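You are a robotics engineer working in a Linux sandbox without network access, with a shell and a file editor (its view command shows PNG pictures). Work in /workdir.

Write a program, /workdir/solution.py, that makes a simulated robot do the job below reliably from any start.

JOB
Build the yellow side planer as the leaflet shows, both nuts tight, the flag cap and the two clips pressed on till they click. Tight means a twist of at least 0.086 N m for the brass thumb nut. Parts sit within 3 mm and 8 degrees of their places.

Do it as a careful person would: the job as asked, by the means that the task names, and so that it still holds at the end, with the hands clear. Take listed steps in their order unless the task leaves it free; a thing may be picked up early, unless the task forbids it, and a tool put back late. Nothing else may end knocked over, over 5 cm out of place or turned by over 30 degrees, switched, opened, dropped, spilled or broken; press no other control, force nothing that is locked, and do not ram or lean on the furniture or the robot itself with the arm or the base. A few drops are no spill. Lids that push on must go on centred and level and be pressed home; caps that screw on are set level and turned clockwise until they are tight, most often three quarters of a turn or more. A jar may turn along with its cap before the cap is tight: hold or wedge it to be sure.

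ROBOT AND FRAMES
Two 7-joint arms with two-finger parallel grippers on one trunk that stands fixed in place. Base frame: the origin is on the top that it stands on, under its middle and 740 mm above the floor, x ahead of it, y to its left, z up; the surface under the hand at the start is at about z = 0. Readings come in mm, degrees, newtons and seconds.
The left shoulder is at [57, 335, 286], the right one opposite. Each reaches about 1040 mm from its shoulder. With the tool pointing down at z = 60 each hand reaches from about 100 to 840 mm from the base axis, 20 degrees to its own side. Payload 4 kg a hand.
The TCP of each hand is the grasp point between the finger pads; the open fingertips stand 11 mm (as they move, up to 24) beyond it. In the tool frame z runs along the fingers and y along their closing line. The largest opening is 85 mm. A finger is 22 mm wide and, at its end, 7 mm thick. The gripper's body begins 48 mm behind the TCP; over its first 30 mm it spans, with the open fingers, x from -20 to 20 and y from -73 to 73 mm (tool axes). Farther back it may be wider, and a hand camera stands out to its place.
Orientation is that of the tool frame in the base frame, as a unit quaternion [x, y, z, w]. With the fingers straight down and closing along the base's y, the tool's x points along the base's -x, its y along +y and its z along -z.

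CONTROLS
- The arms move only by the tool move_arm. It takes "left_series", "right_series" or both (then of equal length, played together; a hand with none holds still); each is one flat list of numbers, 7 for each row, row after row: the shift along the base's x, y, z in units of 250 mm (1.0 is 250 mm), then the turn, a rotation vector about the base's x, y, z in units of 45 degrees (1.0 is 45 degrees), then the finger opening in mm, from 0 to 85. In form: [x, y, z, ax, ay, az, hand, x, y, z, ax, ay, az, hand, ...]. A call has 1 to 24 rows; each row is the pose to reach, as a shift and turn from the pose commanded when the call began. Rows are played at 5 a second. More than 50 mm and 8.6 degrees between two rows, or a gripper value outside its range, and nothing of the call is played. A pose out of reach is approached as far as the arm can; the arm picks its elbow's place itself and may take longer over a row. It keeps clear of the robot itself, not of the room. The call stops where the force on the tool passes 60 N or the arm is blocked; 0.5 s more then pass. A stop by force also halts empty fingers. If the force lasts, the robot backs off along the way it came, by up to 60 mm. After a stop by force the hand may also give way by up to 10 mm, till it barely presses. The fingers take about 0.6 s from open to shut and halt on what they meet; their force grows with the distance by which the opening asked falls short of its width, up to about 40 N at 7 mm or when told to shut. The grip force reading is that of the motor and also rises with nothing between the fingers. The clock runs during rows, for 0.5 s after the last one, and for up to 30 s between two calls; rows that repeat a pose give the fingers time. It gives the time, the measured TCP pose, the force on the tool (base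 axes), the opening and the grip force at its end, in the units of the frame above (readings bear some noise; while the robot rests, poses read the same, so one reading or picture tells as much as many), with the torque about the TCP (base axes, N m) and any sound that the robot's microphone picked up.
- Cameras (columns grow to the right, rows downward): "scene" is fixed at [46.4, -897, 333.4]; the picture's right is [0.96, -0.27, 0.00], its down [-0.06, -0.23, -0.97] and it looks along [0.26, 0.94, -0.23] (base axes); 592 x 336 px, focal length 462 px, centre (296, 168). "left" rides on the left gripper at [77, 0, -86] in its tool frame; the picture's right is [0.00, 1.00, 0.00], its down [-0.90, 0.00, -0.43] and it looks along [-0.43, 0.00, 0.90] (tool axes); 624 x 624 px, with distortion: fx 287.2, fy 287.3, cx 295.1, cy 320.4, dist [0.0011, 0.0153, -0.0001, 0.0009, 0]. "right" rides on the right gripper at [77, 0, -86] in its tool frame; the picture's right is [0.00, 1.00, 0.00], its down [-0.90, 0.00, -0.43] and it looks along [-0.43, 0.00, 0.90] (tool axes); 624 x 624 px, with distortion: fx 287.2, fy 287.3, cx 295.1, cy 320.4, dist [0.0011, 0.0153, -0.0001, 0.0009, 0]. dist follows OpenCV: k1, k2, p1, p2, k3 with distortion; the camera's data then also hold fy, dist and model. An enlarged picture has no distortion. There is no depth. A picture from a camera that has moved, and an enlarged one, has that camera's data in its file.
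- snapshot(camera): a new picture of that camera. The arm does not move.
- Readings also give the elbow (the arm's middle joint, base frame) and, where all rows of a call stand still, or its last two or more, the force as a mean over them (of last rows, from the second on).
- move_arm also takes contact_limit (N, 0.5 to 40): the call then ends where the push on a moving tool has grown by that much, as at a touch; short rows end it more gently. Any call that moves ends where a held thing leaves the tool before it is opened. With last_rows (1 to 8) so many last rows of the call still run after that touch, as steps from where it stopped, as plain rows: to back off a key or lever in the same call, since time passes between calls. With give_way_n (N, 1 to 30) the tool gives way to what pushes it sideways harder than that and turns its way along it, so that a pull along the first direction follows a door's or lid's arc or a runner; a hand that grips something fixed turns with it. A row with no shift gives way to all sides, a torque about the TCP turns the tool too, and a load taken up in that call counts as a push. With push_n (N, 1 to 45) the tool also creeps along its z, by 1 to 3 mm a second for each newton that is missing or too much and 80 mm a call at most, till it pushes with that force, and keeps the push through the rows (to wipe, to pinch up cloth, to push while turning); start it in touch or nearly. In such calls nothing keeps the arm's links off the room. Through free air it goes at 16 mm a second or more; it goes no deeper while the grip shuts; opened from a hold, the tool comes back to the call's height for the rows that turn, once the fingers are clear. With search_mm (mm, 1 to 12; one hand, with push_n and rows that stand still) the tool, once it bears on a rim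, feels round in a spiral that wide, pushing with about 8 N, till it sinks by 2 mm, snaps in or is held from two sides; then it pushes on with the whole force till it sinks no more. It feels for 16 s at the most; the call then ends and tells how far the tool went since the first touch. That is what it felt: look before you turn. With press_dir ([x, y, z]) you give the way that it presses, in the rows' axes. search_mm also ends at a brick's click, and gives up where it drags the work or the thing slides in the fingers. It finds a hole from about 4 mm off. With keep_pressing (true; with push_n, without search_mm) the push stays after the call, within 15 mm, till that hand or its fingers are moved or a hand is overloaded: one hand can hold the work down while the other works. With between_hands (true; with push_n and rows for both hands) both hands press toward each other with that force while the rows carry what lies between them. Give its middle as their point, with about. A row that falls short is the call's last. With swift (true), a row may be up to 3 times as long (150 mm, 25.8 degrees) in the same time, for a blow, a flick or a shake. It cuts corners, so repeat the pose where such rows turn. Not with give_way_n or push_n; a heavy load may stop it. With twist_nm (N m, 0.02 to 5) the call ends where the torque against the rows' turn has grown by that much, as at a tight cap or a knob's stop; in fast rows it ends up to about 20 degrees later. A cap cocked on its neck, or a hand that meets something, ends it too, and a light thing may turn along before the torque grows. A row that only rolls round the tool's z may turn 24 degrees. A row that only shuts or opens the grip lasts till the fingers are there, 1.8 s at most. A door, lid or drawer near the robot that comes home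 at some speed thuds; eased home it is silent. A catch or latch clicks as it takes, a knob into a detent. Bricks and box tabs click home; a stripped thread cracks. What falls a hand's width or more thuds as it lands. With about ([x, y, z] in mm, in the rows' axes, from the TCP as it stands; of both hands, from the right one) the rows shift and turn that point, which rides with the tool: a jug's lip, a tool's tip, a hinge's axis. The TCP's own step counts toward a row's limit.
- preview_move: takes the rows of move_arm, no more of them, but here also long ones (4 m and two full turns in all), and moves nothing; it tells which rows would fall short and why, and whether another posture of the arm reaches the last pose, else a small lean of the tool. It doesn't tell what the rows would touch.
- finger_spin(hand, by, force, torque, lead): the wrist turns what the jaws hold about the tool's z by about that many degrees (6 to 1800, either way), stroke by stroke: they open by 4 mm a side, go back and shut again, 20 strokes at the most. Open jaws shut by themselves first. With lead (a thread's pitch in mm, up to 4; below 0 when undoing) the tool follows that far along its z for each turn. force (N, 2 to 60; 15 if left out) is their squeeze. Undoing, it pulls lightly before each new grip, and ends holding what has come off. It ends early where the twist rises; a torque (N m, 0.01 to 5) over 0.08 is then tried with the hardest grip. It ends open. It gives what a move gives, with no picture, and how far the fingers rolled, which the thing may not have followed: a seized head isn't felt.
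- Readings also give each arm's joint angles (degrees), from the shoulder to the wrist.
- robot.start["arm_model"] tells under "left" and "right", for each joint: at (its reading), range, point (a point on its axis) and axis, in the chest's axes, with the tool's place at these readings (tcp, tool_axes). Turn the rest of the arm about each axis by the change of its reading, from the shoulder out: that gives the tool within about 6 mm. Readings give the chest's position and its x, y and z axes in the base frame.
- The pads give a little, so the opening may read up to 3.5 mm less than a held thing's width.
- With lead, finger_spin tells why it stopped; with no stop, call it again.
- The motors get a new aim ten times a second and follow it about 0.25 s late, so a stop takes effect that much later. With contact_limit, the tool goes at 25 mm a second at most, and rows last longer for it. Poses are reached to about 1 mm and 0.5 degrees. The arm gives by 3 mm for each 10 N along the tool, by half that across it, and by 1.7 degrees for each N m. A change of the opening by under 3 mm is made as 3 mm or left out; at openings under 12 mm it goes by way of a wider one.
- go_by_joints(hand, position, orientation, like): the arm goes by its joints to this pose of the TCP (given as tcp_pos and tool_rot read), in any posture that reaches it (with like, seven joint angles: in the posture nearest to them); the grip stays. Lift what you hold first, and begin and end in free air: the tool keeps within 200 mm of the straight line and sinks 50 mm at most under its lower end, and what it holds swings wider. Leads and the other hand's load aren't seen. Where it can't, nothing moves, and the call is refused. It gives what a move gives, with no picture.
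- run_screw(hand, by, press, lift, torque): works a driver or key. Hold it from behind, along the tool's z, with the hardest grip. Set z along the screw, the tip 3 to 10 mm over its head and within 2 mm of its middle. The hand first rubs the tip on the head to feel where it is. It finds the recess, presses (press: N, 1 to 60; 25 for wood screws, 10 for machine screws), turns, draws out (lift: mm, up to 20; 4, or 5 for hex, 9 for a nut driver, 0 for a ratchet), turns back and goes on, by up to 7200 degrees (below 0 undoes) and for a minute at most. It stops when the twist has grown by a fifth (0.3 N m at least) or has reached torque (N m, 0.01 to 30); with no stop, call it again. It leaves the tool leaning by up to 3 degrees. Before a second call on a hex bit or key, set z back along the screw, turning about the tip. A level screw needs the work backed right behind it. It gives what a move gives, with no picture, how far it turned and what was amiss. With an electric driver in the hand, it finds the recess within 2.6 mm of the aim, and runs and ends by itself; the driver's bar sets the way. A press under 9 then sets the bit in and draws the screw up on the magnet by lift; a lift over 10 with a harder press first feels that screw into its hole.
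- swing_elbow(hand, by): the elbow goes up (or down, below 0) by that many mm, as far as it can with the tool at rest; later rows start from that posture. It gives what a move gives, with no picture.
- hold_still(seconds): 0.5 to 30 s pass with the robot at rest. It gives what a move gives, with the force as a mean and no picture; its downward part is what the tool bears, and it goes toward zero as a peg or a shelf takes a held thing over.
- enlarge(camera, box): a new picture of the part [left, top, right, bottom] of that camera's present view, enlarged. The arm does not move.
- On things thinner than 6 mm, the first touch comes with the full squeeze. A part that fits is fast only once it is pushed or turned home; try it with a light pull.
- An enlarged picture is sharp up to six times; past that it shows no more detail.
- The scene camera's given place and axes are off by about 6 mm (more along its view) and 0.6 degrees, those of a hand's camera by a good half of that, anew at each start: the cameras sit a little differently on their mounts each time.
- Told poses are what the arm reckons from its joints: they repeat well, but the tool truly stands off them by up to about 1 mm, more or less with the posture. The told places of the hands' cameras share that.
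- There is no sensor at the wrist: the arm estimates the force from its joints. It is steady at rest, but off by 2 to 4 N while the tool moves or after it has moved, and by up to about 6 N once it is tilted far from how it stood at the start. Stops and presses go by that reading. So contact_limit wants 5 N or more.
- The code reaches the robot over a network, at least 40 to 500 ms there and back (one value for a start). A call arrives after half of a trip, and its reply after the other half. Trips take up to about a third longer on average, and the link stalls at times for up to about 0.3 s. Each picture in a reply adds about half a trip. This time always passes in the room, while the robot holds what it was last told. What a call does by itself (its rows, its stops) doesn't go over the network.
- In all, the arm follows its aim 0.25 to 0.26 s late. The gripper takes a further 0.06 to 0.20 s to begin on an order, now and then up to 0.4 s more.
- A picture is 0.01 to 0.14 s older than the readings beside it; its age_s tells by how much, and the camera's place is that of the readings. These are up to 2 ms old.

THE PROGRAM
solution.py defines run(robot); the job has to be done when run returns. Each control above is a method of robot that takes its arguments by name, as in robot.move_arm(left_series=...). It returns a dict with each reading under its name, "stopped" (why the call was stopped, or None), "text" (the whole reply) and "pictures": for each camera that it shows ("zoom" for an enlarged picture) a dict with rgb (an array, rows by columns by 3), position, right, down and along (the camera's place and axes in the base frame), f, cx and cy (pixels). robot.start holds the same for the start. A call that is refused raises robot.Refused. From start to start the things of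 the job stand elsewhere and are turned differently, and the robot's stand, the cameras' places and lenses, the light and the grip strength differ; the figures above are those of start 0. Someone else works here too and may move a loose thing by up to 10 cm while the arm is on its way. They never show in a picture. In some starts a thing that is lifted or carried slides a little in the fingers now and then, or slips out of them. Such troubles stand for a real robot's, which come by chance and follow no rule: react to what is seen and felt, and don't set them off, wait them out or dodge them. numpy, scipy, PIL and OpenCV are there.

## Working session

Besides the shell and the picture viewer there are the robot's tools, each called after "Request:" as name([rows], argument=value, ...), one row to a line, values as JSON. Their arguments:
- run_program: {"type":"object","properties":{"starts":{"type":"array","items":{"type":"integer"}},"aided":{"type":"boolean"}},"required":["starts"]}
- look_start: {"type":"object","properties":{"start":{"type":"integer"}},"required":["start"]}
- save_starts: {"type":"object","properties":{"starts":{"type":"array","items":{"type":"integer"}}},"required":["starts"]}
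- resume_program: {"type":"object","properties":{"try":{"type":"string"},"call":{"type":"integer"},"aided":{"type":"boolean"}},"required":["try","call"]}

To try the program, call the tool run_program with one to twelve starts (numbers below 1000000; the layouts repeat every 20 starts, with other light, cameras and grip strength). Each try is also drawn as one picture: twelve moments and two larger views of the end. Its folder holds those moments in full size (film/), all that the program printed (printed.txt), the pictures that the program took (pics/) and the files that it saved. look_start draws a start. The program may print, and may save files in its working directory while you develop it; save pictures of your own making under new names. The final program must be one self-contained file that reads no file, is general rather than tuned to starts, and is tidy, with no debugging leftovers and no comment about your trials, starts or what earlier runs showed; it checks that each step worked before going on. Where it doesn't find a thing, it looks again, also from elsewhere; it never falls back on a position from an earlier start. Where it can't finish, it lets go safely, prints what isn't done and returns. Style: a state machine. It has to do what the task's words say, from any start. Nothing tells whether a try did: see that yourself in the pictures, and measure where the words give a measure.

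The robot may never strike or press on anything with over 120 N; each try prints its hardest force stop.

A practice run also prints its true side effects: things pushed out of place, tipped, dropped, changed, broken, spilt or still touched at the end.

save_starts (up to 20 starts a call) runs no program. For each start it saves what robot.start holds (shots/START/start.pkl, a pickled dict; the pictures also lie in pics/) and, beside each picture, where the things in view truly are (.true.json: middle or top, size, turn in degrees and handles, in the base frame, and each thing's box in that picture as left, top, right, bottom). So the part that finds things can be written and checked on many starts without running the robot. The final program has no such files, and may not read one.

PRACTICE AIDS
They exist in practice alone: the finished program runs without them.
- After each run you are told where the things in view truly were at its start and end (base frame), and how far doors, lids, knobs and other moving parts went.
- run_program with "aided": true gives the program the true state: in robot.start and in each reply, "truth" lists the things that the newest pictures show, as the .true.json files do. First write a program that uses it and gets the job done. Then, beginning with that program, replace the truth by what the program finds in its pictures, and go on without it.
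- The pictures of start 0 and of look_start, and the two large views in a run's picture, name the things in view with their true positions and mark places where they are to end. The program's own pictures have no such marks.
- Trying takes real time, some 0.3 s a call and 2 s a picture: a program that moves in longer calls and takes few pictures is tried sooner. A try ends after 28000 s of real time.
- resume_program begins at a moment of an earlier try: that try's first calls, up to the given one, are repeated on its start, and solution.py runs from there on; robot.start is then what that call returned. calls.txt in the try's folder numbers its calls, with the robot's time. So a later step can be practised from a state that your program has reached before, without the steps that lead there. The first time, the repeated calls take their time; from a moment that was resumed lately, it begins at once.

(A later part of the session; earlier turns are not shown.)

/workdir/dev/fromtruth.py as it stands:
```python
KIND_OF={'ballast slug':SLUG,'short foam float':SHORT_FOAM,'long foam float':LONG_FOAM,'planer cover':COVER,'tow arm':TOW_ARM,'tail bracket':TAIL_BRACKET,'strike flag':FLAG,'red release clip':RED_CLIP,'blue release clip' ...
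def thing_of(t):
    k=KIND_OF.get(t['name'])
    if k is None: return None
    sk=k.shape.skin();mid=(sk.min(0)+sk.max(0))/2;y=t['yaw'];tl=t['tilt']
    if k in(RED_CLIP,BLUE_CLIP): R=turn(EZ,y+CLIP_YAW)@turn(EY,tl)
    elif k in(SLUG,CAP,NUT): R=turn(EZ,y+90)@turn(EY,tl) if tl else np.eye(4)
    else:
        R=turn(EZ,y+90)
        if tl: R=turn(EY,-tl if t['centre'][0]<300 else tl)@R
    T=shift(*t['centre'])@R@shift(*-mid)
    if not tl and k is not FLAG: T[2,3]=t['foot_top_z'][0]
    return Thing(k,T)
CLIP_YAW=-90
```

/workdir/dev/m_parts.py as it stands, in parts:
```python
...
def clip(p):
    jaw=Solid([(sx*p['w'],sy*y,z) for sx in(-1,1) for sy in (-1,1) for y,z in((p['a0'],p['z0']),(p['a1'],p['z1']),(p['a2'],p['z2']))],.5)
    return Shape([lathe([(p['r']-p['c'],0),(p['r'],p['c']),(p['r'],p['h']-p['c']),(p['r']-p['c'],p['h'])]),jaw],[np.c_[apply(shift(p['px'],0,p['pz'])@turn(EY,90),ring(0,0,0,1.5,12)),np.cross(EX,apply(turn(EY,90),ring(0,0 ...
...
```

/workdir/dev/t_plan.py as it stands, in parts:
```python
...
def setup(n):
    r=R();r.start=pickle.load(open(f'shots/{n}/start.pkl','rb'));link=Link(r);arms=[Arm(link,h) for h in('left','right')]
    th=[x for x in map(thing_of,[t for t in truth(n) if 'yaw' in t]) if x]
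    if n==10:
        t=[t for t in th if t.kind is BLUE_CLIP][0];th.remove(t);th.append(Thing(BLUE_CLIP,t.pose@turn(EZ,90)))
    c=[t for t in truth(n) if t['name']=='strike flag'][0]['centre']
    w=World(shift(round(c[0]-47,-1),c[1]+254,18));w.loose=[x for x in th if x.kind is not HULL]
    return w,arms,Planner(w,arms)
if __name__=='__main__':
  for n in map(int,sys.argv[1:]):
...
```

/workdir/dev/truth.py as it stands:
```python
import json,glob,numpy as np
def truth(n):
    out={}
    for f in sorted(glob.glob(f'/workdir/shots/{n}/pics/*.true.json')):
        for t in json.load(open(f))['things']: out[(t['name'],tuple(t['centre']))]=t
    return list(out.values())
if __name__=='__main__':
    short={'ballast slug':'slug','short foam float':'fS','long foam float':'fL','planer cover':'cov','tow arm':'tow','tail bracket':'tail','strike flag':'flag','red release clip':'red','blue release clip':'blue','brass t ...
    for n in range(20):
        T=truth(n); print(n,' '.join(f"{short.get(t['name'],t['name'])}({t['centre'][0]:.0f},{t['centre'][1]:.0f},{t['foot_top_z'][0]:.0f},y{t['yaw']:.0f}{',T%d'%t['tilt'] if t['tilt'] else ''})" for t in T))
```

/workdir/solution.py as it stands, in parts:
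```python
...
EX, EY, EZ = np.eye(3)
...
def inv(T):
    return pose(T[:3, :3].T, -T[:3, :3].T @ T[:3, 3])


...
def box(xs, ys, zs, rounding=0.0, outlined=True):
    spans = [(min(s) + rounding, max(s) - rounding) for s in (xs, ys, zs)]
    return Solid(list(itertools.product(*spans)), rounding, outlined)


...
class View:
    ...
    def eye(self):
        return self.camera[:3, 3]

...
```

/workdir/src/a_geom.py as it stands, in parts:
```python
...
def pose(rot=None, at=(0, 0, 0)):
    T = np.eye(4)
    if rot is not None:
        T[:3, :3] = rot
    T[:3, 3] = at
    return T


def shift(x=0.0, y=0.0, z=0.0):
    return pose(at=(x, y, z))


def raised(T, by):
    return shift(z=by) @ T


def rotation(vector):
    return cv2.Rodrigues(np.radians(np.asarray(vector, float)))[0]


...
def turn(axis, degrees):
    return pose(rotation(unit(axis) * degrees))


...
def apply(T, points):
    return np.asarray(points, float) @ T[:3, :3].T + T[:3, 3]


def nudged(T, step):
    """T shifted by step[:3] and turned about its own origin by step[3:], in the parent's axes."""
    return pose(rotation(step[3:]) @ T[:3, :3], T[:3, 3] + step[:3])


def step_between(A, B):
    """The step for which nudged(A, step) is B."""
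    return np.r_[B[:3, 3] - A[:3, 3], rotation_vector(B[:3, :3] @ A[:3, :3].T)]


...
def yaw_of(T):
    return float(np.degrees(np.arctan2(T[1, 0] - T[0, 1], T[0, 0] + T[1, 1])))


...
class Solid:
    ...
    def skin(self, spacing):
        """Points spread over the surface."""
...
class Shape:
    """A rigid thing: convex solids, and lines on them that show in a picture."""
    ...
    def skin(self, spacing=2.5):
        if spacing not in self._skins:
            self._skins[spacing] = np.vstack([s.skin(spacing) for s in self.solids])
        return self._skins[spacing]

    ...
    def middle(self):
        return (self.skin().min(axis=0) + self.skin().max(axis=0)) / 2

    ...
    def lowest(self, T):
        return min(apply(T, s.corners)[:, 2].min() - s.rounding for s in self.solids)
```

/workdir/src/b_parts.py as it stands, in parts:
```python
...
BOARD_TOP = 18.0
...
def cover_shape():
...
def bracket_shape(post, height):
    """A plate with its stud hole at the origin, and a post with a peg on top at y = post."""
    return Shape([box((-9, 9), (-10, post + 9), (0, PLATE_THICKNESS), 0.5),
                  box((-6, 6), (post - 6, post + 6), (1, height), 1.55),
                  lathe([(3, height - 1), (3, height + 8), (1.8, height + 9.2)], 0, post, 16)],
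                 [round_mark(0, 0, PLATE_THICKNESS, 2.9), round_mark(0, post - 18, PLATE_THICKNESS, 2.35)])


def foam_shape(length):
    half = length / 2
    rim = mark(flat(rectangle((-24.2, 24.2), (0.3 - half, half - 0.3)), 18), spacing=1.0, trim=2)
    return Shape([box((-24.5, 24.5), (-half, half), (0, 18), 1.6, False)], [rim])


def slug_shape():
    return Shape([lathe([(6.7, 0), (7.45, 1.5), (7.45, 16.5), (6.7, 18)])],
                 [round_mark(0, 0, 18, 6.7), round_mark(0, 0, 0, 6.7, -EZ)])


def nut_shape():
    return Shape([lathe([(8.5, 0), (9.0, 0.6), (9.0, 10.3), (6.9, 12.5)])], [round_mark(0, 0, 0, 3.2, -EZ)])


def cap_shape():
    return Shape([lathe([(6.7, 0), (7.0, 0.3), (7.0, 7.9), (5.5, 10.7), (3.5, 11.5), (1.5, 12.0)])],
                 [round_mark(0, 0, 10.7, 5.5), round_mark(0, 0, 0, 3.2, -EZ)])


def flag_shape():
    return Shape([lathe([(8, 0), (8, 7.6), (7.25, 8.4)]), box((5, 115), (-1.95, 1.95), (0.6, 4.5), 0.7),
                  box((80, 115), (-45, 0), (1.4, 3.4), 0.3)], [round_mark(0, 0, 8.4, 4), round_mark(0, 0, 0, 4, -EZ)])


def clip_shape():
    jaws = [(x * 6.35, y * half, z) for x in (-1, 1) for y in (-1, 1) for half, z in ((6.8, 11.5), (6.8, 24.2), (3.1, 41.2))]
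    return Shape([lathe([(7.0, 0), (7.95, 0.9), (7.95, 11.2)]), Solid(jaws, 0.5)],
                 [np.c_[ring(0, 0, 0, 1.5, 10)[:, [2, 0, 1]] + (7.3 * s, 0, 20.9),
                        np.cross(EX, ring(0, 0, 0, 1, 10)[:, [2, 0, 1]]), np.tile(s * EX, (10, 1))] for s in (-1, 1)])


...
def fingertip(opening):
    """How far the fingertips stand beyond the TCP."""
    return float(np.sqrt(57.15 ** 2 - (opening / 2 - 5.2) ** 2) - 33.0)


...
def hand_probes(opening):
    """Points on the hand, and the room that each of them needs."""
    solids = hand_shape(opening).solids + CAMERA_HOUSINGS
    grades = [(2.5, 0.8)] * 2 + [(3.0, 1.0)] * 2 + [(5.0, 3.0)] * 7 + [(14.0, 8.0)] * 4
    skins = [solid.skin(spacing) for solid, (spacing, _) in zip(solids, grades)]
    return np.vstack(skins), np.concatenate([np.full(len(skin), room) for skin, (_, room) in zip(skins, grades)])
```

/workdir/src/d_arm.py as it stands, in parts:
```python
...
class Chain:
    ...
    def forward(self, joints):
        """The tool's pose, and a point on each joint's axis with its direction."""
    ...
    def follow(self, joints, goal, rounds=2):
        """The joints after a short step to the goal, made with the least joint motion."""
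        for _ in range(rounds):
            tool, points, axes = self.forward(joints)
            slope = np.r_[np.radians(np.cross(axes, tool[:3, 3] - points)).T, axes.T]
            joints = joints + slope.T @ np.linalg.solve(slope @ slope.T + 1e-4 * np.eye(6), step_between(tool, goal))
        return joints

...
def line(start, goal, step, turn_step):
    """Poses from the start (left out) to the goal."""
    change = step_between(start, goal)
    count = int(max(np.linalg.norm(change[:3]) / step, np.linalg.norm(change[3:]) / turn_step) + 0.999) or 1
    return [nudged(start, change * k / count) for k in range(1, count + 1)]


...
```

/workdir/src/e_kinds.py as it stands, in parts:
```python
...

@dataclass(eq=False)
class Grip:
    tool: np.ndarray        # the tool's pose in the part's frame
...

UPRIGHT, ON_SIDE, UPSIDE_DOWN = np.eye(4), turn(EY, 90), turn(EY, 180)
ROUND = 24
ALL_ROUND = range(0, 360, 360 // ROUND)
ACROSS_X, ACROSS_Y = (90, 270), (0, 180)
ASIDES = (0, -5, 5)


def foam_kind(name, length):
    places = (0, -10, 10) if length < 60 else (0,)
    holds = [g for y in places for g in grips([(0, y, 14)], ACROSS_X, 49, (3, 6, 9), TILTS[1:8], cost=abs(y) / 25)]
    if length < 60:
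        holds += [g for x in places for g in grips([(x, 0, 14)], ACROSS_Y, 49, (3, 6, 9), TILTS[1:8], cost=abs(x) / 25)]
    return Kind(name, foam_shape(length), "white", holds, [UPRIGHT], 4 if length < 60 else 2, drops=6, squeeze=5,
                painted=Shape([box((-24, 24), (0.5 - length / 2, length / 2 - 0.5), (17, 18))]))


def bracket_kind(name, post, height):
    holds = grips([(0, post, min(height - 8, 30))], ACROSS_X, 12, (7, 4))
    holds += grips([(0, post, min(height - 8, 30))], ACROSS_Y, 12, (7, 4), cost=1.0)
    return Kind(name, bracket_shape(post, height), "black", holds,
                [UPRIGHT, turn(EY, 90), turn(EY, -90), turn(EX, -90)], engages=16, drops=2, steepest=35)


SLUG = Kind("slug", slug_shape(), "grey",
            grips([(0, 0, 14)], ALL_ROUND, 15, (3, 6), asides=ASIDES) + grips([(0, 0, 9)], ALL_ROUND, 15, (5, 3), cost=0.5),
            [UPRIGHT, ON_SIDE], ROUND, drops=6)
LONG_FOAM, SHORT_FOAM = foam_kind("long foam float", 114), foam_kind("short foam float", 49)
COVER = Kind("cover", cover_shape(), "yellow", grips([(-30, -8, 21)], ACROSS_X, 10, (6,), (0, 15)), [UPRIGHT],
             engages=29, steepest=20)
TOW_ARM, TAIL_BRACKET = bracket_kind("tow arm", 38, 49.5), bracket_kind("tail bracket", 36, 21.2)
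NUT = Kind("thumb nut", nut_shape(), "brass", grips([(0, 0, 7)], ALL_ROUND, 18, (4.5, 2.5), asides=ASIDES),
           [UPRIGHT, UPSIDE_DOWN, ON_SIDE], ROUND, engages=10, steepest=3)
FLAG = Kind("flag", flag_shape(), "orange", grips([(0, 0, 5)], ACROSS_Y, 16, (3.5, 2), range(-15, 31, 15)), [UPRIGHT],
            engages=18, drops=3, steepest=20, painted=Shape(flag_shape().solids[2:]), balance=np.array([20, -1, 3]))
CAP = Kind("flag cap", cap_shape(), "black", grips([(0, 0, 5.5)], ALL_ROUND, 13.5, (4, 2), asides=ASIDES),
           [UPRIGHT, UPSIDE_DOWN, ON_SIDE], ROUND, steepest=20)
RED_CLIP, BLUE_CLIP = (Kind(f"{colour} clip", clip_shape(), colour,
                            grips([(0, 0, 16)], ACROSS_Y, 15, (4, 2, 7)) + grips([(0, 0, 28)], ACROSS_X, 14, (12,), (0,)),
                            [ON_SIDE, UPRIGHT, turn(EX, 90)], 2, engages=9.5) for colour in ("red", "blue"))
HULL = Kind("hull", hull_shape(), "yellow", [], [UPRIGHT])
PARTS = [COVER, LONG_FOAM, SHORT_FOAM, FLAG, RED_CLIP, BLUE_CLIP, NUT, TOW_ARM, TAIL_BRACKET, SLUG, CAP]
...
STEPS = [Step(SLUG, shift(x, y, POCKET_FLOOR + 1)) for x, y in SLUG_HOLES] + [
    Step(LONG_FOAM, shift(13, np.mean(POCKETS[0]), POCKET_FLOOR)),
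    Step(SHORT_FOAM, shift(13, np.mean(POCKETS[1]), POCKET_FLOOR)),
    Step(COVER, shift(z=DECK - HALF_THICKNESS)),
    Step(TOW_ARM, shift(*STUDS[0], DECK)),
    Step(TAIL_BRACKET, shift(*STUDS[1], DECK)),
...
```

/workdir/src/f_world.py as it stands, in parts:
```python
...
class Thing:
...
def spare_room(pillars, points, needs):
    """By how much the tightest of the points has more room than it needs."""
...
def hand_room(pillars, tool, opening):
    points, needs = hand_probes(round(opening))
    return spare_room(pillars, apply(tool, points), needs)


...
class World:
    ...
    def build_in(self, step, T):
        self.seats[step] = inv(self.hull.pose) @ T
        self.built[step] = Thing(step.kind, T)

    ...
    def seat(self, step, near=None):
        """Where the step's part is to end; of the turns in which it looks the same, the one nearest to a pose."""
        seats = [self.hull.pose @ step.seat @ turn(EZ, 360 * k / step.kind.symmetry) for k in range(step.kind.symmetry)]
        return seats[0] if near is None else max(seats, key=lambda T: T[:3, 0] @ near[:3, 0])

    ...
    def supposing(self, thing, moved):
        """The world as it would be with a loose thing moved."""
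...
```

View /workdir/start0/pics/000_scene.png

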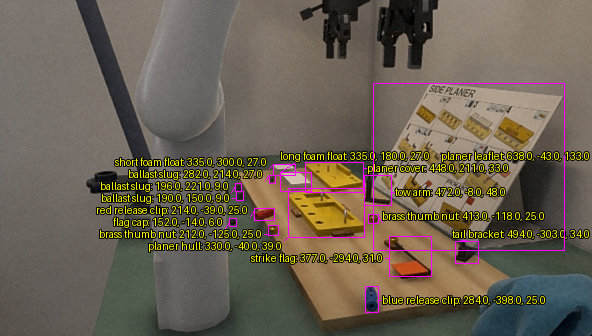

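```bash
cd /workdir && python3 - <<'E'
p='src/e_kinds.py';s=open(p).read()
a=s.index("@dataclass(eq=False)\nclass Grip");b=s.index("HULL = Kind(")
s=s[:a]+'''UPRIGHT, ON_SIDE, UPSIDE_DOWN = np.eye(4), turn(EY, 90), turn(EY, 180)
ROUND = 24
ALL_ROUND, ACROSS_X, ACROSS_Y = range(0, 360, 360 // ROUND), (90, 270), (0, 180)
TILTS = [base + tilt for base in (0, 90, 180, 270) for tilt in (-30, -20, -10, 0, 10, 20, 30, 37, 45, 53)]
ASIDES = (0, -5, 5)


@dataclass(eq=False)
class Pinch:
    """A place at which to hold a part. With no yaw and no tilt the tool points down its z and closes along its y."""
    place: np.ndarray
    yaws: tuple
    width: float
    insets: tuple           # how far behind the fingertips the place may lie, the best first
    tilts: tuple = tuple(TILTS)
    asides: tuple = (0,)    # how far off the pads' middle line it may lie
    cost: float = 0.0


@dataclass(eq=False)
class Grip:
    tool: np.ndarray        # the tool's pose in the part's frame, once the part is held
    taking: np.ndarray      # and while the fingers shut: they turn the part by the difference
    width: float
    cost: float = 0.0


@dataclass(eq=False)
class Kind:
    name: str
    shape: Shape
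    colour: str
    pinches: list
    rests: list                     # the turns in which it lies on a top, the usual one first
    symmetry: int = 1               # in how many turns about its z it looks the same
    engages: float = 10.0           # how far above its seat it meets what guides it
    drops: float = 0.0              # from how far above its seat it may be let go
    squeeze: float = 85.0           # by how much the opening asked falls short of its width
    steepest: float = 62.0          # how far the tool may lean as it is set in place
    painted: Shape = None           # the part of it that has its colour
    balance: np.ndarray = None      # its centre of weight

    def __post_init__(self):
        self.painted = self.painted or self.shape
        self.balance = self.shape.skin().mean(axis=0) if self.balance is None else self.balance

    def grips(self, T, cramped=False):
        """The grips from above for the part at that pose; for a cramped place also skew ones, and at the pads' edges."""
        skews = [(0, 0, 0), (18, 0, 0), (-18, 0, 0), (0, 0, 20), (0, 0, -20)] if cramped else [(0, 0, 0)]
        for pinch in self.pinches:
            for yaw, tilt, skew in itertools.product(pinch.yaws, pinch.tilts, skews):
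                if skew[2] and pinch.yaws is ALL_ROUND and abs(T[2, 2]) > 0.9:
                    continue
                square = pinch.place @ turn(EZ, yaw) @ turn(EY, 180 + tilt)
                skewed = square @ pose(rotation(skew))
                up = T[2, :3] @ skewed[:3, :3]
                if up[0] < -0.45 or abs(up[1]) > 0.45 or up[2] > -0.57:
                    continue
                for inset, aside in itertools.product(pinch.insets, ASIDES + (-8, 8) if cramped else pinch.asides):
                    back = shift(aside, 0, inset - fingertip(pinch.width - 2))
                    cost = pinch.cost + (abs(inset - pinch.insets[0]) + abs(aside)) / 8 + any(skew)
                    yield Grip(square @ back, skewed @ back, pinch.width, cost)


def foam_kind(name, length):
    places, tilts = (0, -10, 10) if length < 60 else (0,), TILTS[1:8]
    pinches = [Pinch(shift(0, y, 14), ACROSS_X, 49, (3, 6, 9), tilts, cost=abs(y) / 25) for y in places]
    if length < 60:
        pinches += [Pinch(shift(x, 0, 14), ACROSS_Y, 49, (3, 6, 9), tilts, cost=abs(x) / 25) for x in places]
    else:
        pinches += [Pinch(shift(0, y, 14), ACROSS_X, 49, (6, 9), tilts, cost=2.5) for y in (-25, 25)]
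    return Kind(name, foam_shape(length), "white", pinches, [UPRIGHT], 4 if length < 60 else 2, drops=6, squeeze=5,
                painted=Shape([box((-24, 24), (0.5 - length / 2, length / 2 - 0.5), (17, 18))]))


def bracket_kind(name, post, height):
    place = shift(0, post, min(height - 8, 30))
    return Kind(name, bracket_shape(post, height), "black",
                [Pinch(place, ACROSS_X, 12, (7, 4)), Pinch(place, ACROSS_Y, 12, (7, 4), cost=1.0)],
                [UPRIGHT, ON_SIDE, turn(EY, -90), turn(EX, -90)], engages=16, drops=2, steepest=35)


def endwise(length, insets):
    return Pinch(shift(z=length / 2) @ turn(EX, 90), ACROSS_Y, length, insets, cost=2.0)


def clip_kind(colour):
    pinches = [Pinch(shift(z=16), ACROSS_Y, 15, (4, 2, 7)), Pinch(shift(z=26), ACROSS_X, 14, (4, 2, 7), cost=0.7),
               Pinch(shift(z=21), ACROSS_Y, 14.6, (4, 2), cost=1.0), Pinch(shift(z=7), ACROSS_Y, 16, (4, 2), cost=1.5),
               Pinch(shift(z=28), ACROSS_X, 14, (12,), (0,)), endwise(42, (4, 2))]
    return Kind(f"{colour} clip", clip_shape(), colour, pinches, [ON_SIDE, UPRIGHT, turn(EX, 90)], 2, engages=9.5)


SLUG = Kind("slug", slug_shape(), "grey",
            [Pinch(shift(z=14), ALL_ROUND, 15, (3, 6), asides=ASIDES), Pinch(shift(z=9), ALL_ROUND, 15, (5, 3), cost=0.5),
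             endwise(18, (4, 2))], [UPRIGHT, ON_SIDE], ROUND, drops=6)
LONG_FOAM, SHORT_FOAM = foam_kind("long foam float", 114), foam_kind("short foam float", 49)
COVER = Kind("cover", cover_shape(), "yellow", [Pinch(shift(-30, -8, 21), ACROSS_X, 10, (6,), (0, 15))], [UPRIGHT],
             engages=29, steepest=20)
TOW_ARM, TAIL_BRACKET = bracket_kind("tow arm", 38, 49.5), bracket_kind("tail bracket", 36, 21.2)
NUT = Kind("thumb nut", nut_shape(), "brass", [Pinch(shift(z=7), ALL_ROUND, 17.5, (4.5, 2.5), asides=ASIDES), endwise(12.5, (5, 3))],
           [UPRIGHT, UPSIDE_DOWN, ON_SIDE], ROUND, steepest=3)
FLAG = Kind("flag", flag_shape(), "orange", [Pinch(shift(z=5), ACROSS_Y, 16, (3.5, 2), range(-15, 31, 15))], [UPRIGHT],
            engages=18, drops=3, steepest=20, painted=Shape(flag_shape().solids[2:]), balance=np.array([20, -1, 3]))
CAP = Kind("flag cap", cap_shape(), "black", [Pinch(shift(z=5.5), ALL_ROUND, 13.5, (4, 2), asides=ASIDES), endwise(12, (4, 2))],
           [UPRIGHT, UPSIDE_DOWN, ON_SIDE], ROUND, steepest=20)
RED_CLIP, BLUE_CLIP = clip_kind("red"), clip_kind("blue")
'''+s[b:]
open(p,'w').write(s)
E
cat > src/g_plan.py <<'E'


# ---------------------------------------------------------------- planning a pick and its place

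LOOK_HEIGHT = 110.0         # how far the arm has to be free to rise over a grip
LIFT = 25.0                 # how far a part is lifted before it is looked at
HOVER = 15.0                # how far above its first touch a part arrives
STROKE = 30.0               # how far the hand rolls to either side as it turns a nut
WALLS = (730.0, 570.0)      # x and y that the arms stay short of
BONE = 48.0                 # the arms' radius
MAST = np.r_[[(0, 0, 25, 58), (35, 0, 100, 45), (-35, 0, 100, 50)], np.linspace((-5, 0, 120, 32), (-190, 0, 760, 32), 17)]
COLUMN = np.array([(0, 0, z, 49) for z in range(0, 201, 25)] + [(0, 0, 245, 60), (0, 0, 285, 66)], float)


@dataclass(eq=False)
class Goal:
    """Where a part is to be set."""
    pose: np.ndarray
    step: Step = None           # None for a stopover
    cost: float = 0.0

    @property
    def engages(self):
        return self.step.kind.engages if self.step else 0.0

    @property
    def stroke(self):
        return STROKE if self.step and self.step.way == "screw" else 0.0

    def suits(self, grip):
        """Whether a part in that grip can be set here, for all that the tool's lean tells."""
        place = self.pose @ grip.tool
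        centred = not self.stroke or np.hypot(*grip.tool[:2, 3]) < 2
        return centred and lean(place) <= (self.step.kind.steepest if self.step else 55) and abs(place[2, 1]) < 0.05


@dataclass(eq=False)
class Plan:
    arm: Arm
    thing: Thing
    grip: Grip
    goal: Goal
    opening: float              # of the fingers as they come down
    joints: np.ndarray          # at the grip
    cost: float


def lean(tool):
    return float(np.degrees(np.arccos(np.clip(-tool[2, 2], -1, 1))))


def parked(arm):
    """Joint angles that keep an arm high and out of the other one's way."""
    return arm.chain.signs * (20 if arm.chain.shoulder[1] > 0 else -50, -8, 0, 75, 0, 100, 0)


class Planner:
    def __init__(self, world, arms):
        self.world = world
        self.arms = arms
        columns = [COLUMN + np.r_[arm.chain.shoulder[:2], 0, 0] for arm in arms]
        self.balls = {}             # for each arm, the rest of the robot
        for arm, other in (arms, arms[::-1]):
            bones = other.chain.bones(parked(other))
            hand = apply(other.chain.forward(parked(other))[0], [(0, 0, -110), (0, 0, -30)])
            self.balls[arm] = np.vstack([MAST, *columns, np.c_[bones, np.full(len(bones), BONE)], np.c_[hand, (105, 80)]])

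    def fits(self, arm, joints, pillars):
        """Whether the arm keeps clear of the robot and the room, and its hand of the robot."""
        bones, balls = arm.chain.bones(joints), self.balls[arm]
        hand = apply(arm.chain.forward(joints)[0], hand_probes(40)[0][::12])
        with_upper_arm = np.r_[balls, np.c_[bones[:5], np.full(5, BONE)]]
        return bool((cdist(bones[3:], balls[:, :3]) - balls[:, 3]).min() > BONE + 10
                    and (cdist(hand, with_upper_arm[:, :3]) - with_upper_arm[:, 3]).min() > 10
                    and (bones[:, :2] + BONE < WALLS).all() and (hand[:, :2] < WALLS).all()
                    and spare_room(pillars, bones[3:], np.full(len(bones) - 3, BONE + 10)) >= 0)

    def postures(self, arm, tool, pillars):
        """The joints, the easiest first, with which the arm reaches a pose and fits there."""
        for _, rough in arm.chain.postures(tool):
            joints = arm.chain.follow(rough, tool, 4)
            if arm.chain.strain(joints) < np.inf and self.fits(arm, joints, pillars):
                yield joints

    def glide(self, arm, joints, poses, pillars):
        """The joints after rows through the poses, or None if the arm would not get through."""
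        for k, goal in enumerate(poses):
            before, joints = joints, arm.chain.follow(joints, goal)
            if np.abs(joints - before).max() > 22 or arm.chain.strain(joints) == np.inf:
                return None
            if (len(poses) - 1 - k) % 2 == 0 and not self.fits(arm, joints, pillars):
                return None
        return joints

    def passable(self, arm, joints, end):
        """Whether an arm with an empty hand can go straight from some joint angles to others."""
        pillars = self.world.pillars()
        return all(self.fits(arm, between, pillars) and hand_room(pillars, raised(arm.chain.forward(between)[0], -15), 60) >= 0
                   for between in np.linspace(joints, end, int(np.abs(end - joints).max() / 6) + 3)[1:-1])

    def route(self, arm, joints, start, goal, pillars, load):
        """A low way up from the start, across, and down to the goal: its poses and the last joints, or None."""
        points = np.vstack([hand_probes(30)[0][::5], load])
        needs = np.full(len(points), 12.0)
        for height in max(start[2, 3], goal[2, 3]) + np.arange(0, 180, 20):
            first, last = (raised(T, height - T[2, 3]) for T in (start, goal))
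            if min(spare_room(pillars, apply(T, points), needs) for T in (first, last)) < 0:
                continue
            up = line(start, first, 25, 5)
            lifted = self.glide(arm, joints, up, pillars)
            if lifted is None:
                return None
            ends = sorted(arm.chain.postures(last), key=lambda entry: entry[0] + np.linalg.norm(entry[1] - lifted) / 60)
            ways = [self.sweep(arm.chain, lifted, end, first, last) for _, end in ends[:2]] + [line(first, last, 25, 5)]
            too_low = False
            for across in ways:
                if any(spare_room(pillars, apply(T, points), needs) < 0 for T in across):
                    too_low = True
                    continue
                rest = across + line(last, goal, 25, 5)
                arrived = self.glide(arm, lifted, rest, pillars)
                if arrived is not None:
                    return up + rest, arrived
            if not too_low:
                return None
        return None

    @staticmethod
    def sweep(chain, joints, end, first, last):
        """Level poses from first to last, near the way that the joints would take the tool."""
        count = int(np.abs(end - joints).max() / 3) + 1
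        poses = [chain.forward(joints + (end - joints) * k / count)[0] for k in range(count + 1)]
        slips = step_between(poses[0], first), step_between(poses[-1], last)
        kept = [first]
        for k, T in enumerate(poses[1:], 1):
            T = nudged(T, slips[0] * (1 - k / count) + slips[1] * k / count)
            T[2, 3] = last[2, 3]
            if k == count or np.linalg.norm(step_between(kept[-1], T) / (25, 25, 25, 5, 5, 5)) > 0.55:
                kept += line(kept[-1], T, 30, 6)
        return kept[1:]

    def pick_cost(self, thing, grip):
        """What speaks against taking the thing so, and the opening to come down with."""
        tool = thing.pose @ grip.taking
        others = self.world.pillars(without=thing)
        shut = hand_room(others, tool, grip.width)
        best = (np.inf, 0.0)
        for gap in (6.0, 4.0, 9.0, 2.5, 12.0) if shut >= 0 else ():
            opening = grip.width + 2 * gap
            spare = min(shut + 2, hand_room(others, tool, opening) + 1, hand_room(thing.pillars, tool, opening) + 1.5)
            if spare >= 2:
                best = min(best, (max(0.0, 4.5 - spare) * 0.3 + abs(gap - 6) * 0.05, opening))
            if best[0] < 0.2:
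                break
        return best

    def place_cost(self, thing, grip, goal):
        """What speaks against setting the thing down so, and how far above the goal it has to be let go."""
        others = self.world.pillars(without=thing)
        for early in np.arange(0, (thing.kind.drops if goal.step else 5) + 0.5):
            tool = raised(goal.pose @ grip.tool, early)
            spare = min(hand_room(others, tool @ turn(EZ, roll), grip.width + gap)
                        for gap in (0, 8) for roll in np.arange(-goal.stroke, goal.stroke + 1, 15))
            if spare >= 0:
                return 0.2 * early + 0.1 * max(0.0, 2 - spare), early
        return np.inf, 0.0

    def carriage(self, arm, joints, start, thing, grip, goal):
        """The poses that carry a held thing from the start to over its goal, or None if it could not be set there."""
        place, pillars = goal.pose @ grip.tool, self.world.pillars(without=thing)
        hover = raised(place, goal.engages + HOVER)
        way = self.route(arm, joints, start, hover, pillars, apply(inv(grip.tool), thing.kind.shape.skin(6.0)))
        end = way and self.glide(arm, way[1], line(hover, place, 25, 5), pillars)
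        return way[0] if end is not None and abs(end[6]) + goal.stroke < 170 else None

    def seats(self, step):
        return [Goal(self.world.seat(step) @ turn(EZ, 360 * k / step.kind.symmetry), step) for k in range(step.kind.symmetry)]

    def free_spots(self, thing, count=3):
        """Places on the board with much room around them, for the thing to be set down and taken anew."""
        pillars = [p for p in self.world.pillars(without=thing) if p.high[2] > BOARD_TOP + 2]
        grid = apply(self.world.board, [(x, y, 3) for x in range(-75, 136, 15) for y in range(-315, 316, 15)])
        room = np.min([p.gap(grid) for p in pillars], axis=0)
        size = thing.kind.shape.size / 2
        bases = cdist(grid[:, :2], [arm.chain.shoulder[:2] for arm in self.arms]).min(axis=1)
        worth = np.minimum(room - size, 55) - np.abs(bases - 400) / 6
        spots = []
        for k in np.argsort(-worth):
            if len(spots) < count and room[k] > size + 8 and all(np.linalg.norm(grid[k] - s) > 80 for s in spots):
                spots.append(grid[k])
        return spots

    def stopovers(self, thing, rests):
        """Goals at which the thing lies on a free spot in one of those rests."""
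        shape, goals = thing.kind.shape, []
        for (rank, spot), (order, rest), yaw in itertools.product(enumerate(self.free_spots(thing)), enumerate(rests), range(0, 360, 30)):
            T = shift(*spot) @ turn(EZ, yaw) @ rest @ shift(*-shape.middle)
            goals.append(Goal(raised(T, BOARD_TOP - shape.lowest(T)), cost=0.3 * rank + 0.5 * order))
        return goals

    def plan(self, thing, step, barred):
        """How to take the thing to its seat or else, in that order of choice, to where it can be taken on from, or be turned further."""
        seats, rests = self.seats(step), thing.kind.rests

        @functools.cache
        def leads_on(goal):
            moved = Thing(thing.kind, goal.pose)
            with self.world.supposing(thing, moved):
                return Search(self, moved, seats, dearest=6.0).run() is not None

        direct = Search(self, thing, seats, barred).run()
        if direct and direct.cost < 4:
            return direct
        onward = self.stopovers(thing, [rest for rest in rests if thing.kind.symmetry != ROUND or rest is UPRIGHT])
        further = self.stopovers(thing, [rest for rest in rests if rest[2, 2] > thing.pose[2, 2] - 0.5])
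        searches = [Search(self, thing, onward, barred, accepts=leads_on), Search(self, thing, onward, barred, True, leads_on),
                    Search(self, thing, [goal for goal in further if goal.pose[2, 2] > thing.pose[2, 2] + 0.5], barred),
                    Search(self, thing, further, barred, True)]
        return direct or next(filter(None, map(Search.run, searches)), None)


class Search:
    """Finds the cheapest way to take a thing and set it at one of some goals. The dear checks come last.

    `barred` lists arms with tool poses at which a pick has failed.
    """

    def __init__(self, planner, thing, goals, barred=(), cramped=False, accepts=lambda goal: True, dearest=14.0):
        self.planner, self.thing, self.goals, self.barred = planner, thing, goals, barred
        self.cramped, self.accepts, self.dearest = cramped, accepts, dearest
        self.pillars = planner.world.pillars(without=thing)
        self.queue, self.order = [], itertools.count()
        self.known, self.failures = {}, collections.Counter()

    def push(self, cost, stage, *arguments):
        if cost < self.dearest:
            heapq.heappush(self.queue, (cost, next(self.order), stage, arguments))

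    def recall(self, what, tool, find):
        key = what, np.round(tool[:3] * (50, 50, 50, 2)).astype(int).tobytes()
        if key not in self.known:
            self.known[key] = find()
        return self.known[key]

    def strain(self, arm, tool):
        return self.recall(arm, tool, lambda: min([entry[0] for entry in arm.chain.postures(tool)], default=np.inf))

    def run(self):
        for grip in self.thing.kind.grips(self.thing.pose, self.cramped) if self.goals else ():
            pick = self.thing.pose @ grip.taking
            if any(goal.suits(grip) for goal in self.goals[::1 if len(self.goals) < 30 else 12]):
                for arm in self.planner.arms:
                    self.push(grip.cost + (lean(pick) / 35) ** 2 + 4 * abs(pick[2, 1]), self.reach_pick, arm, grip, pick)
        while self.queue and self.failures.total() < 200:
            cost, _, stage, arguments = heapq.heappop(self.queue)
            plan = stage(cost, *arguments)
            if plan:
                return plan
        return None

    def reach_pick(self, cost, arm, grip, pick):
        if not any(arm is other and np.linalg.norm(step_between(pick, T)) < 12 for other, T in self.barred):
            far = max(0.0, np.linalg.norm(pick[:2, 3] - arm.chain.shoulder[:2]) - 480) / 200
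            self.push(cost + self.strain(arm, pick) + far, self.clear_pick, arm, grip, pick)

    def clear_pick(self, cost, arm, grip, pick):
        extra, opening = self.recall("pick", pick, lambda: self.planner.pick_cost(self.thing, grip))
        self.push(cost + extra, self.stand_at_pick, arm, grip, pick, opening)

    def stand_at_pick(self, cost, arm, grip, pick, opening):
        up = line(pick, raised(pick, LOOK_HEIGHT), 25, 5)
        postures = (joints for joints in self.planner.postures(arm, pick, self.pillars)
                    if self.planner.glide(arm, joints, up, self.pillars) is not None)
        for rank, joints in enumerate(itertools.islice(postures, 2)):
            for goal in self.goals:
                if goal.suits(grip):
                    turned = np.linalg.norm(step_between(self.thing.pose, goal.pose)[3:])
                    extra = 0.5 * rank + goal.cost + (lean(goal.pose @ grip.tool) / 50) ** 2 + turned / 400
                    self.push(cost + extra, self.clear_place, Plan(arm, self.thing, grip, goal, opening, joints, cost))

    def clear_place(self, cost, plan):
        place = plan.goal.pose @ plan.grip.tool
        if self.strain(plan.arm, place) < np.inf:
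            extra = self.recall("place", place, lambda: self.planner.place_cost(self.thing, plan.grip, plan.goal)[0])
            self.push(cost + self.strain(plan.arm, place) + extra, self.confirm, plan)

    def confirm(self, cost, plan):
        arm, grip, goal = plan.arm, plan.grip, plan.goal
        marks = (arm, grip), (arm, goal, round(yaw_of(goal.pose @ grip.tool @ UPSIDE_DOWN) / 30))
        if max(self.failures[mark] for mark in marks) >= 3 or not self.accepts(goal):
            return None
        pick = self.thing.pose @ grip.taking
        joints = arm.chain.follow(plan.joints, raised(pick, LIFT), 3)
        if self.planner.carriage(arm, joints, raised(pick, LIFT), self.thing, grip, goal) is None:
            self.failures.update(marks)
            return None
        plan.cost = cost
        return plan
E
python3 - <<'E'
p='/workdir/dev/t_plan.py';s=open(p).read()
a=s.index("if __name__")
s=s.replace("th.append(Thing(BLUE_CLIP,t.pose@turn(EZ,90)))","th.append(Thing(BLUE_CLIP,shift(199,-363,7.5)@turn(EZ,-12)@turn(EX,-90)@shift(z=-21)))")
a=s.index("if __name__")
s=s[:a]+'''def desc(p):
    pick=p.thing.pose@p.grip.taking;e=PP.place_cost(p.thing,p.grip,p.goal)[1]
    return f"{p.arm.name[0]} c{p.cost:.1f} l{lean(pick):.0f}/{lean(p.goal.pose@p.grip.tool):.0f} w{p.grip.width:.0f}/{p.opening:.0f}"+(f" e{e:.0f}" if e else '')+(' skew' if np.abs(p.grip.tool-p.grip.taking).max()>.01 else '')+f" g{p.grip.cost:.1f}"
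def play(w,P,n):
    global PP;PP=P;out=[]
    for st in STEPS:
        t0=time.time();c=[t for t in w.loose if t.kind is st.kind];via=''
        for hop in range(4):
            if not c: break
            ok=[x for x in (Search(P,t,P.seats(st)).run() for t in c) if x] if len(c)>1 else []
            p=min(ok,key=lambda p:p.cost) if ok else next(filter(None,(P.plan(t,st,[]) for t in c)),None)
            if not p: out.append(f'**{st.kind.name[:6]} NONE {via} {c[0].middle.round()} {time.time()-t0:.0f}s**');w.loose.remove(c[0]);break
            w.loose.remove(p.thing)
            if p.goal.step:
                if p.cost>2.5 or via or time.time()-t0>5: out.append(f"{st.kind.name[:6]}:{via}{desc(p)} {time.time()-t0:.0f}s")
                break
            via+=f'VIA[{p.thing.middle.round()[:2]} {desc(p)}] ';c=[Thing(st.kind,p.goal.pose)];w.loose+=c
        else: out.append(f'**{st.kind.name[:6]} LOOP {via}**');w.loose.remove(c[0])
        w.build_in(st,w.seat(st))
    print(n,'\\n   '.join(out),flush=True)
if __name__=='__main__':
  for n in map(int,sys.argv[1:]):
    w,arms,P=setup(n);play(w,P,n)
'''
open(p,'w').write(s)
E
(timeout 570 python3 dev/t_plan.py 2 4 5 6 10 > v/p1.txt 2>&1 &  timeout 570 python3 dev/t_plan.py 11 12 13 15 17 > v/p2.txt 2>&1; wait); cat v/p1.txt v/p2.txt
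```

```text
2 slug:l c0.2 l0/0 w15/27 g0.0 7s
   thumb :VIA[[ 112. -255.] l c1.7 l20/20 w18/30 g0.2] l c0.3 l0/0 w18/30 g0.2 10s
   red cl:l c3.5 l31/60 w15/27 g0.2 0s
   blue c:VIA[[ 176. -424.] r c1.4 l19/20 w15/27 g0.2] r c3.5 l30/60 w15/27 g0.2 1s
4 red cl:r c4.3 l31/60 w15/27 g0.2 0s
   blue c:VIA[[ 193. -380.] l c3.9 l6/20 w16/34 g1.8] r c3.8 l30/60 w15/27 g0.2 1s
5 red cl:l c3.7 l31/60 w15/27 g0.2 0s
   blue c:VIA[[ 150. -337.] l c4.0 l20/20 w42/54 g2.2] l c3.3 l30/60 w15/27 g0.2 2s
6 red cl:l c5.4 l32/60 w15/20 g1.2 0s
   blue c:r c3.6 l31/60 w15/27 g0.2 0s
10 red cl:VIA[[259. -56.] r c0.4 l1/0 w15/23 g0.0] l c3.5 l37/53 w15/27 g0.2 1s
   **blue c NONE  [ 199. -363.    7.] 1s**
11 red cl:r c3.6 l31/60 w15/27 g0.2 0s
   blue c:VIA[[ 186. -329.] l c2.8 l9/10 w15/20 g1.0] r c4.1 l30/60 w15/27 g0.2 4s
12 red cl:VIA[[ 216. -253.] l c0.8 l1/0 w15/27 g0.0] l c3.1 l30/60 w15/27 g0.2 1s
   blue c:VIA[[ 142. -378.] r c8.0 l37/37 w42/66 skew g4.2] l c3.6 l37/53 w15/27 g0.2 7s
13 red cl:VIA[[ 171. -245.] l c0.8 l1/0 w15/27 g0.0] l c3.3 l30/60 w15/27 g0.2 1s
   blue c:VIA[[ 185. -378.] l c3.4 l1/0 w42/54 g2.0] l c3.2 l30/60 w15/27 g0.2 1s
15 slug:VIA[[176. 277.] r c1.6 l10/10 w15/27 g0.0] l c6.7 l53/37 w15/27 e6 g0.6 7s
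   flag c:VIA[[177. -78.] r c5.7 l37/53 w14/38 e5 g0.2] r c0.3 l0/0 w14/26 g0.2 5s
   red cl:VIA[[ 316. -238.] r c0.4 l1/0 w15/27 g0.0] r c4.4 l30/60 w15/27 g0.2 2s
   blue c:r c3.6 l31/60 w15/27 g0.2 0s
17 slug:r c0.5 l0/0 w15/27 g0.0 7s
   slug:VIA[[152. 287.] r c2.0 l10/10 w15/27 g1.0] r c0.1 l0/0 w15/27 g0.0 8s
   red cl:VIA[[ 128. -269.] l c4.7 l20/20 w42/50 g3.0] l c3.2 l30/60 w15/27 g0.2 12s
   blue c:VIA[[ 223. -353.] l c1.4 l1/0 w15/27 g0.0] r c3.5 l30/60 w15/27 g0.2 1s
```

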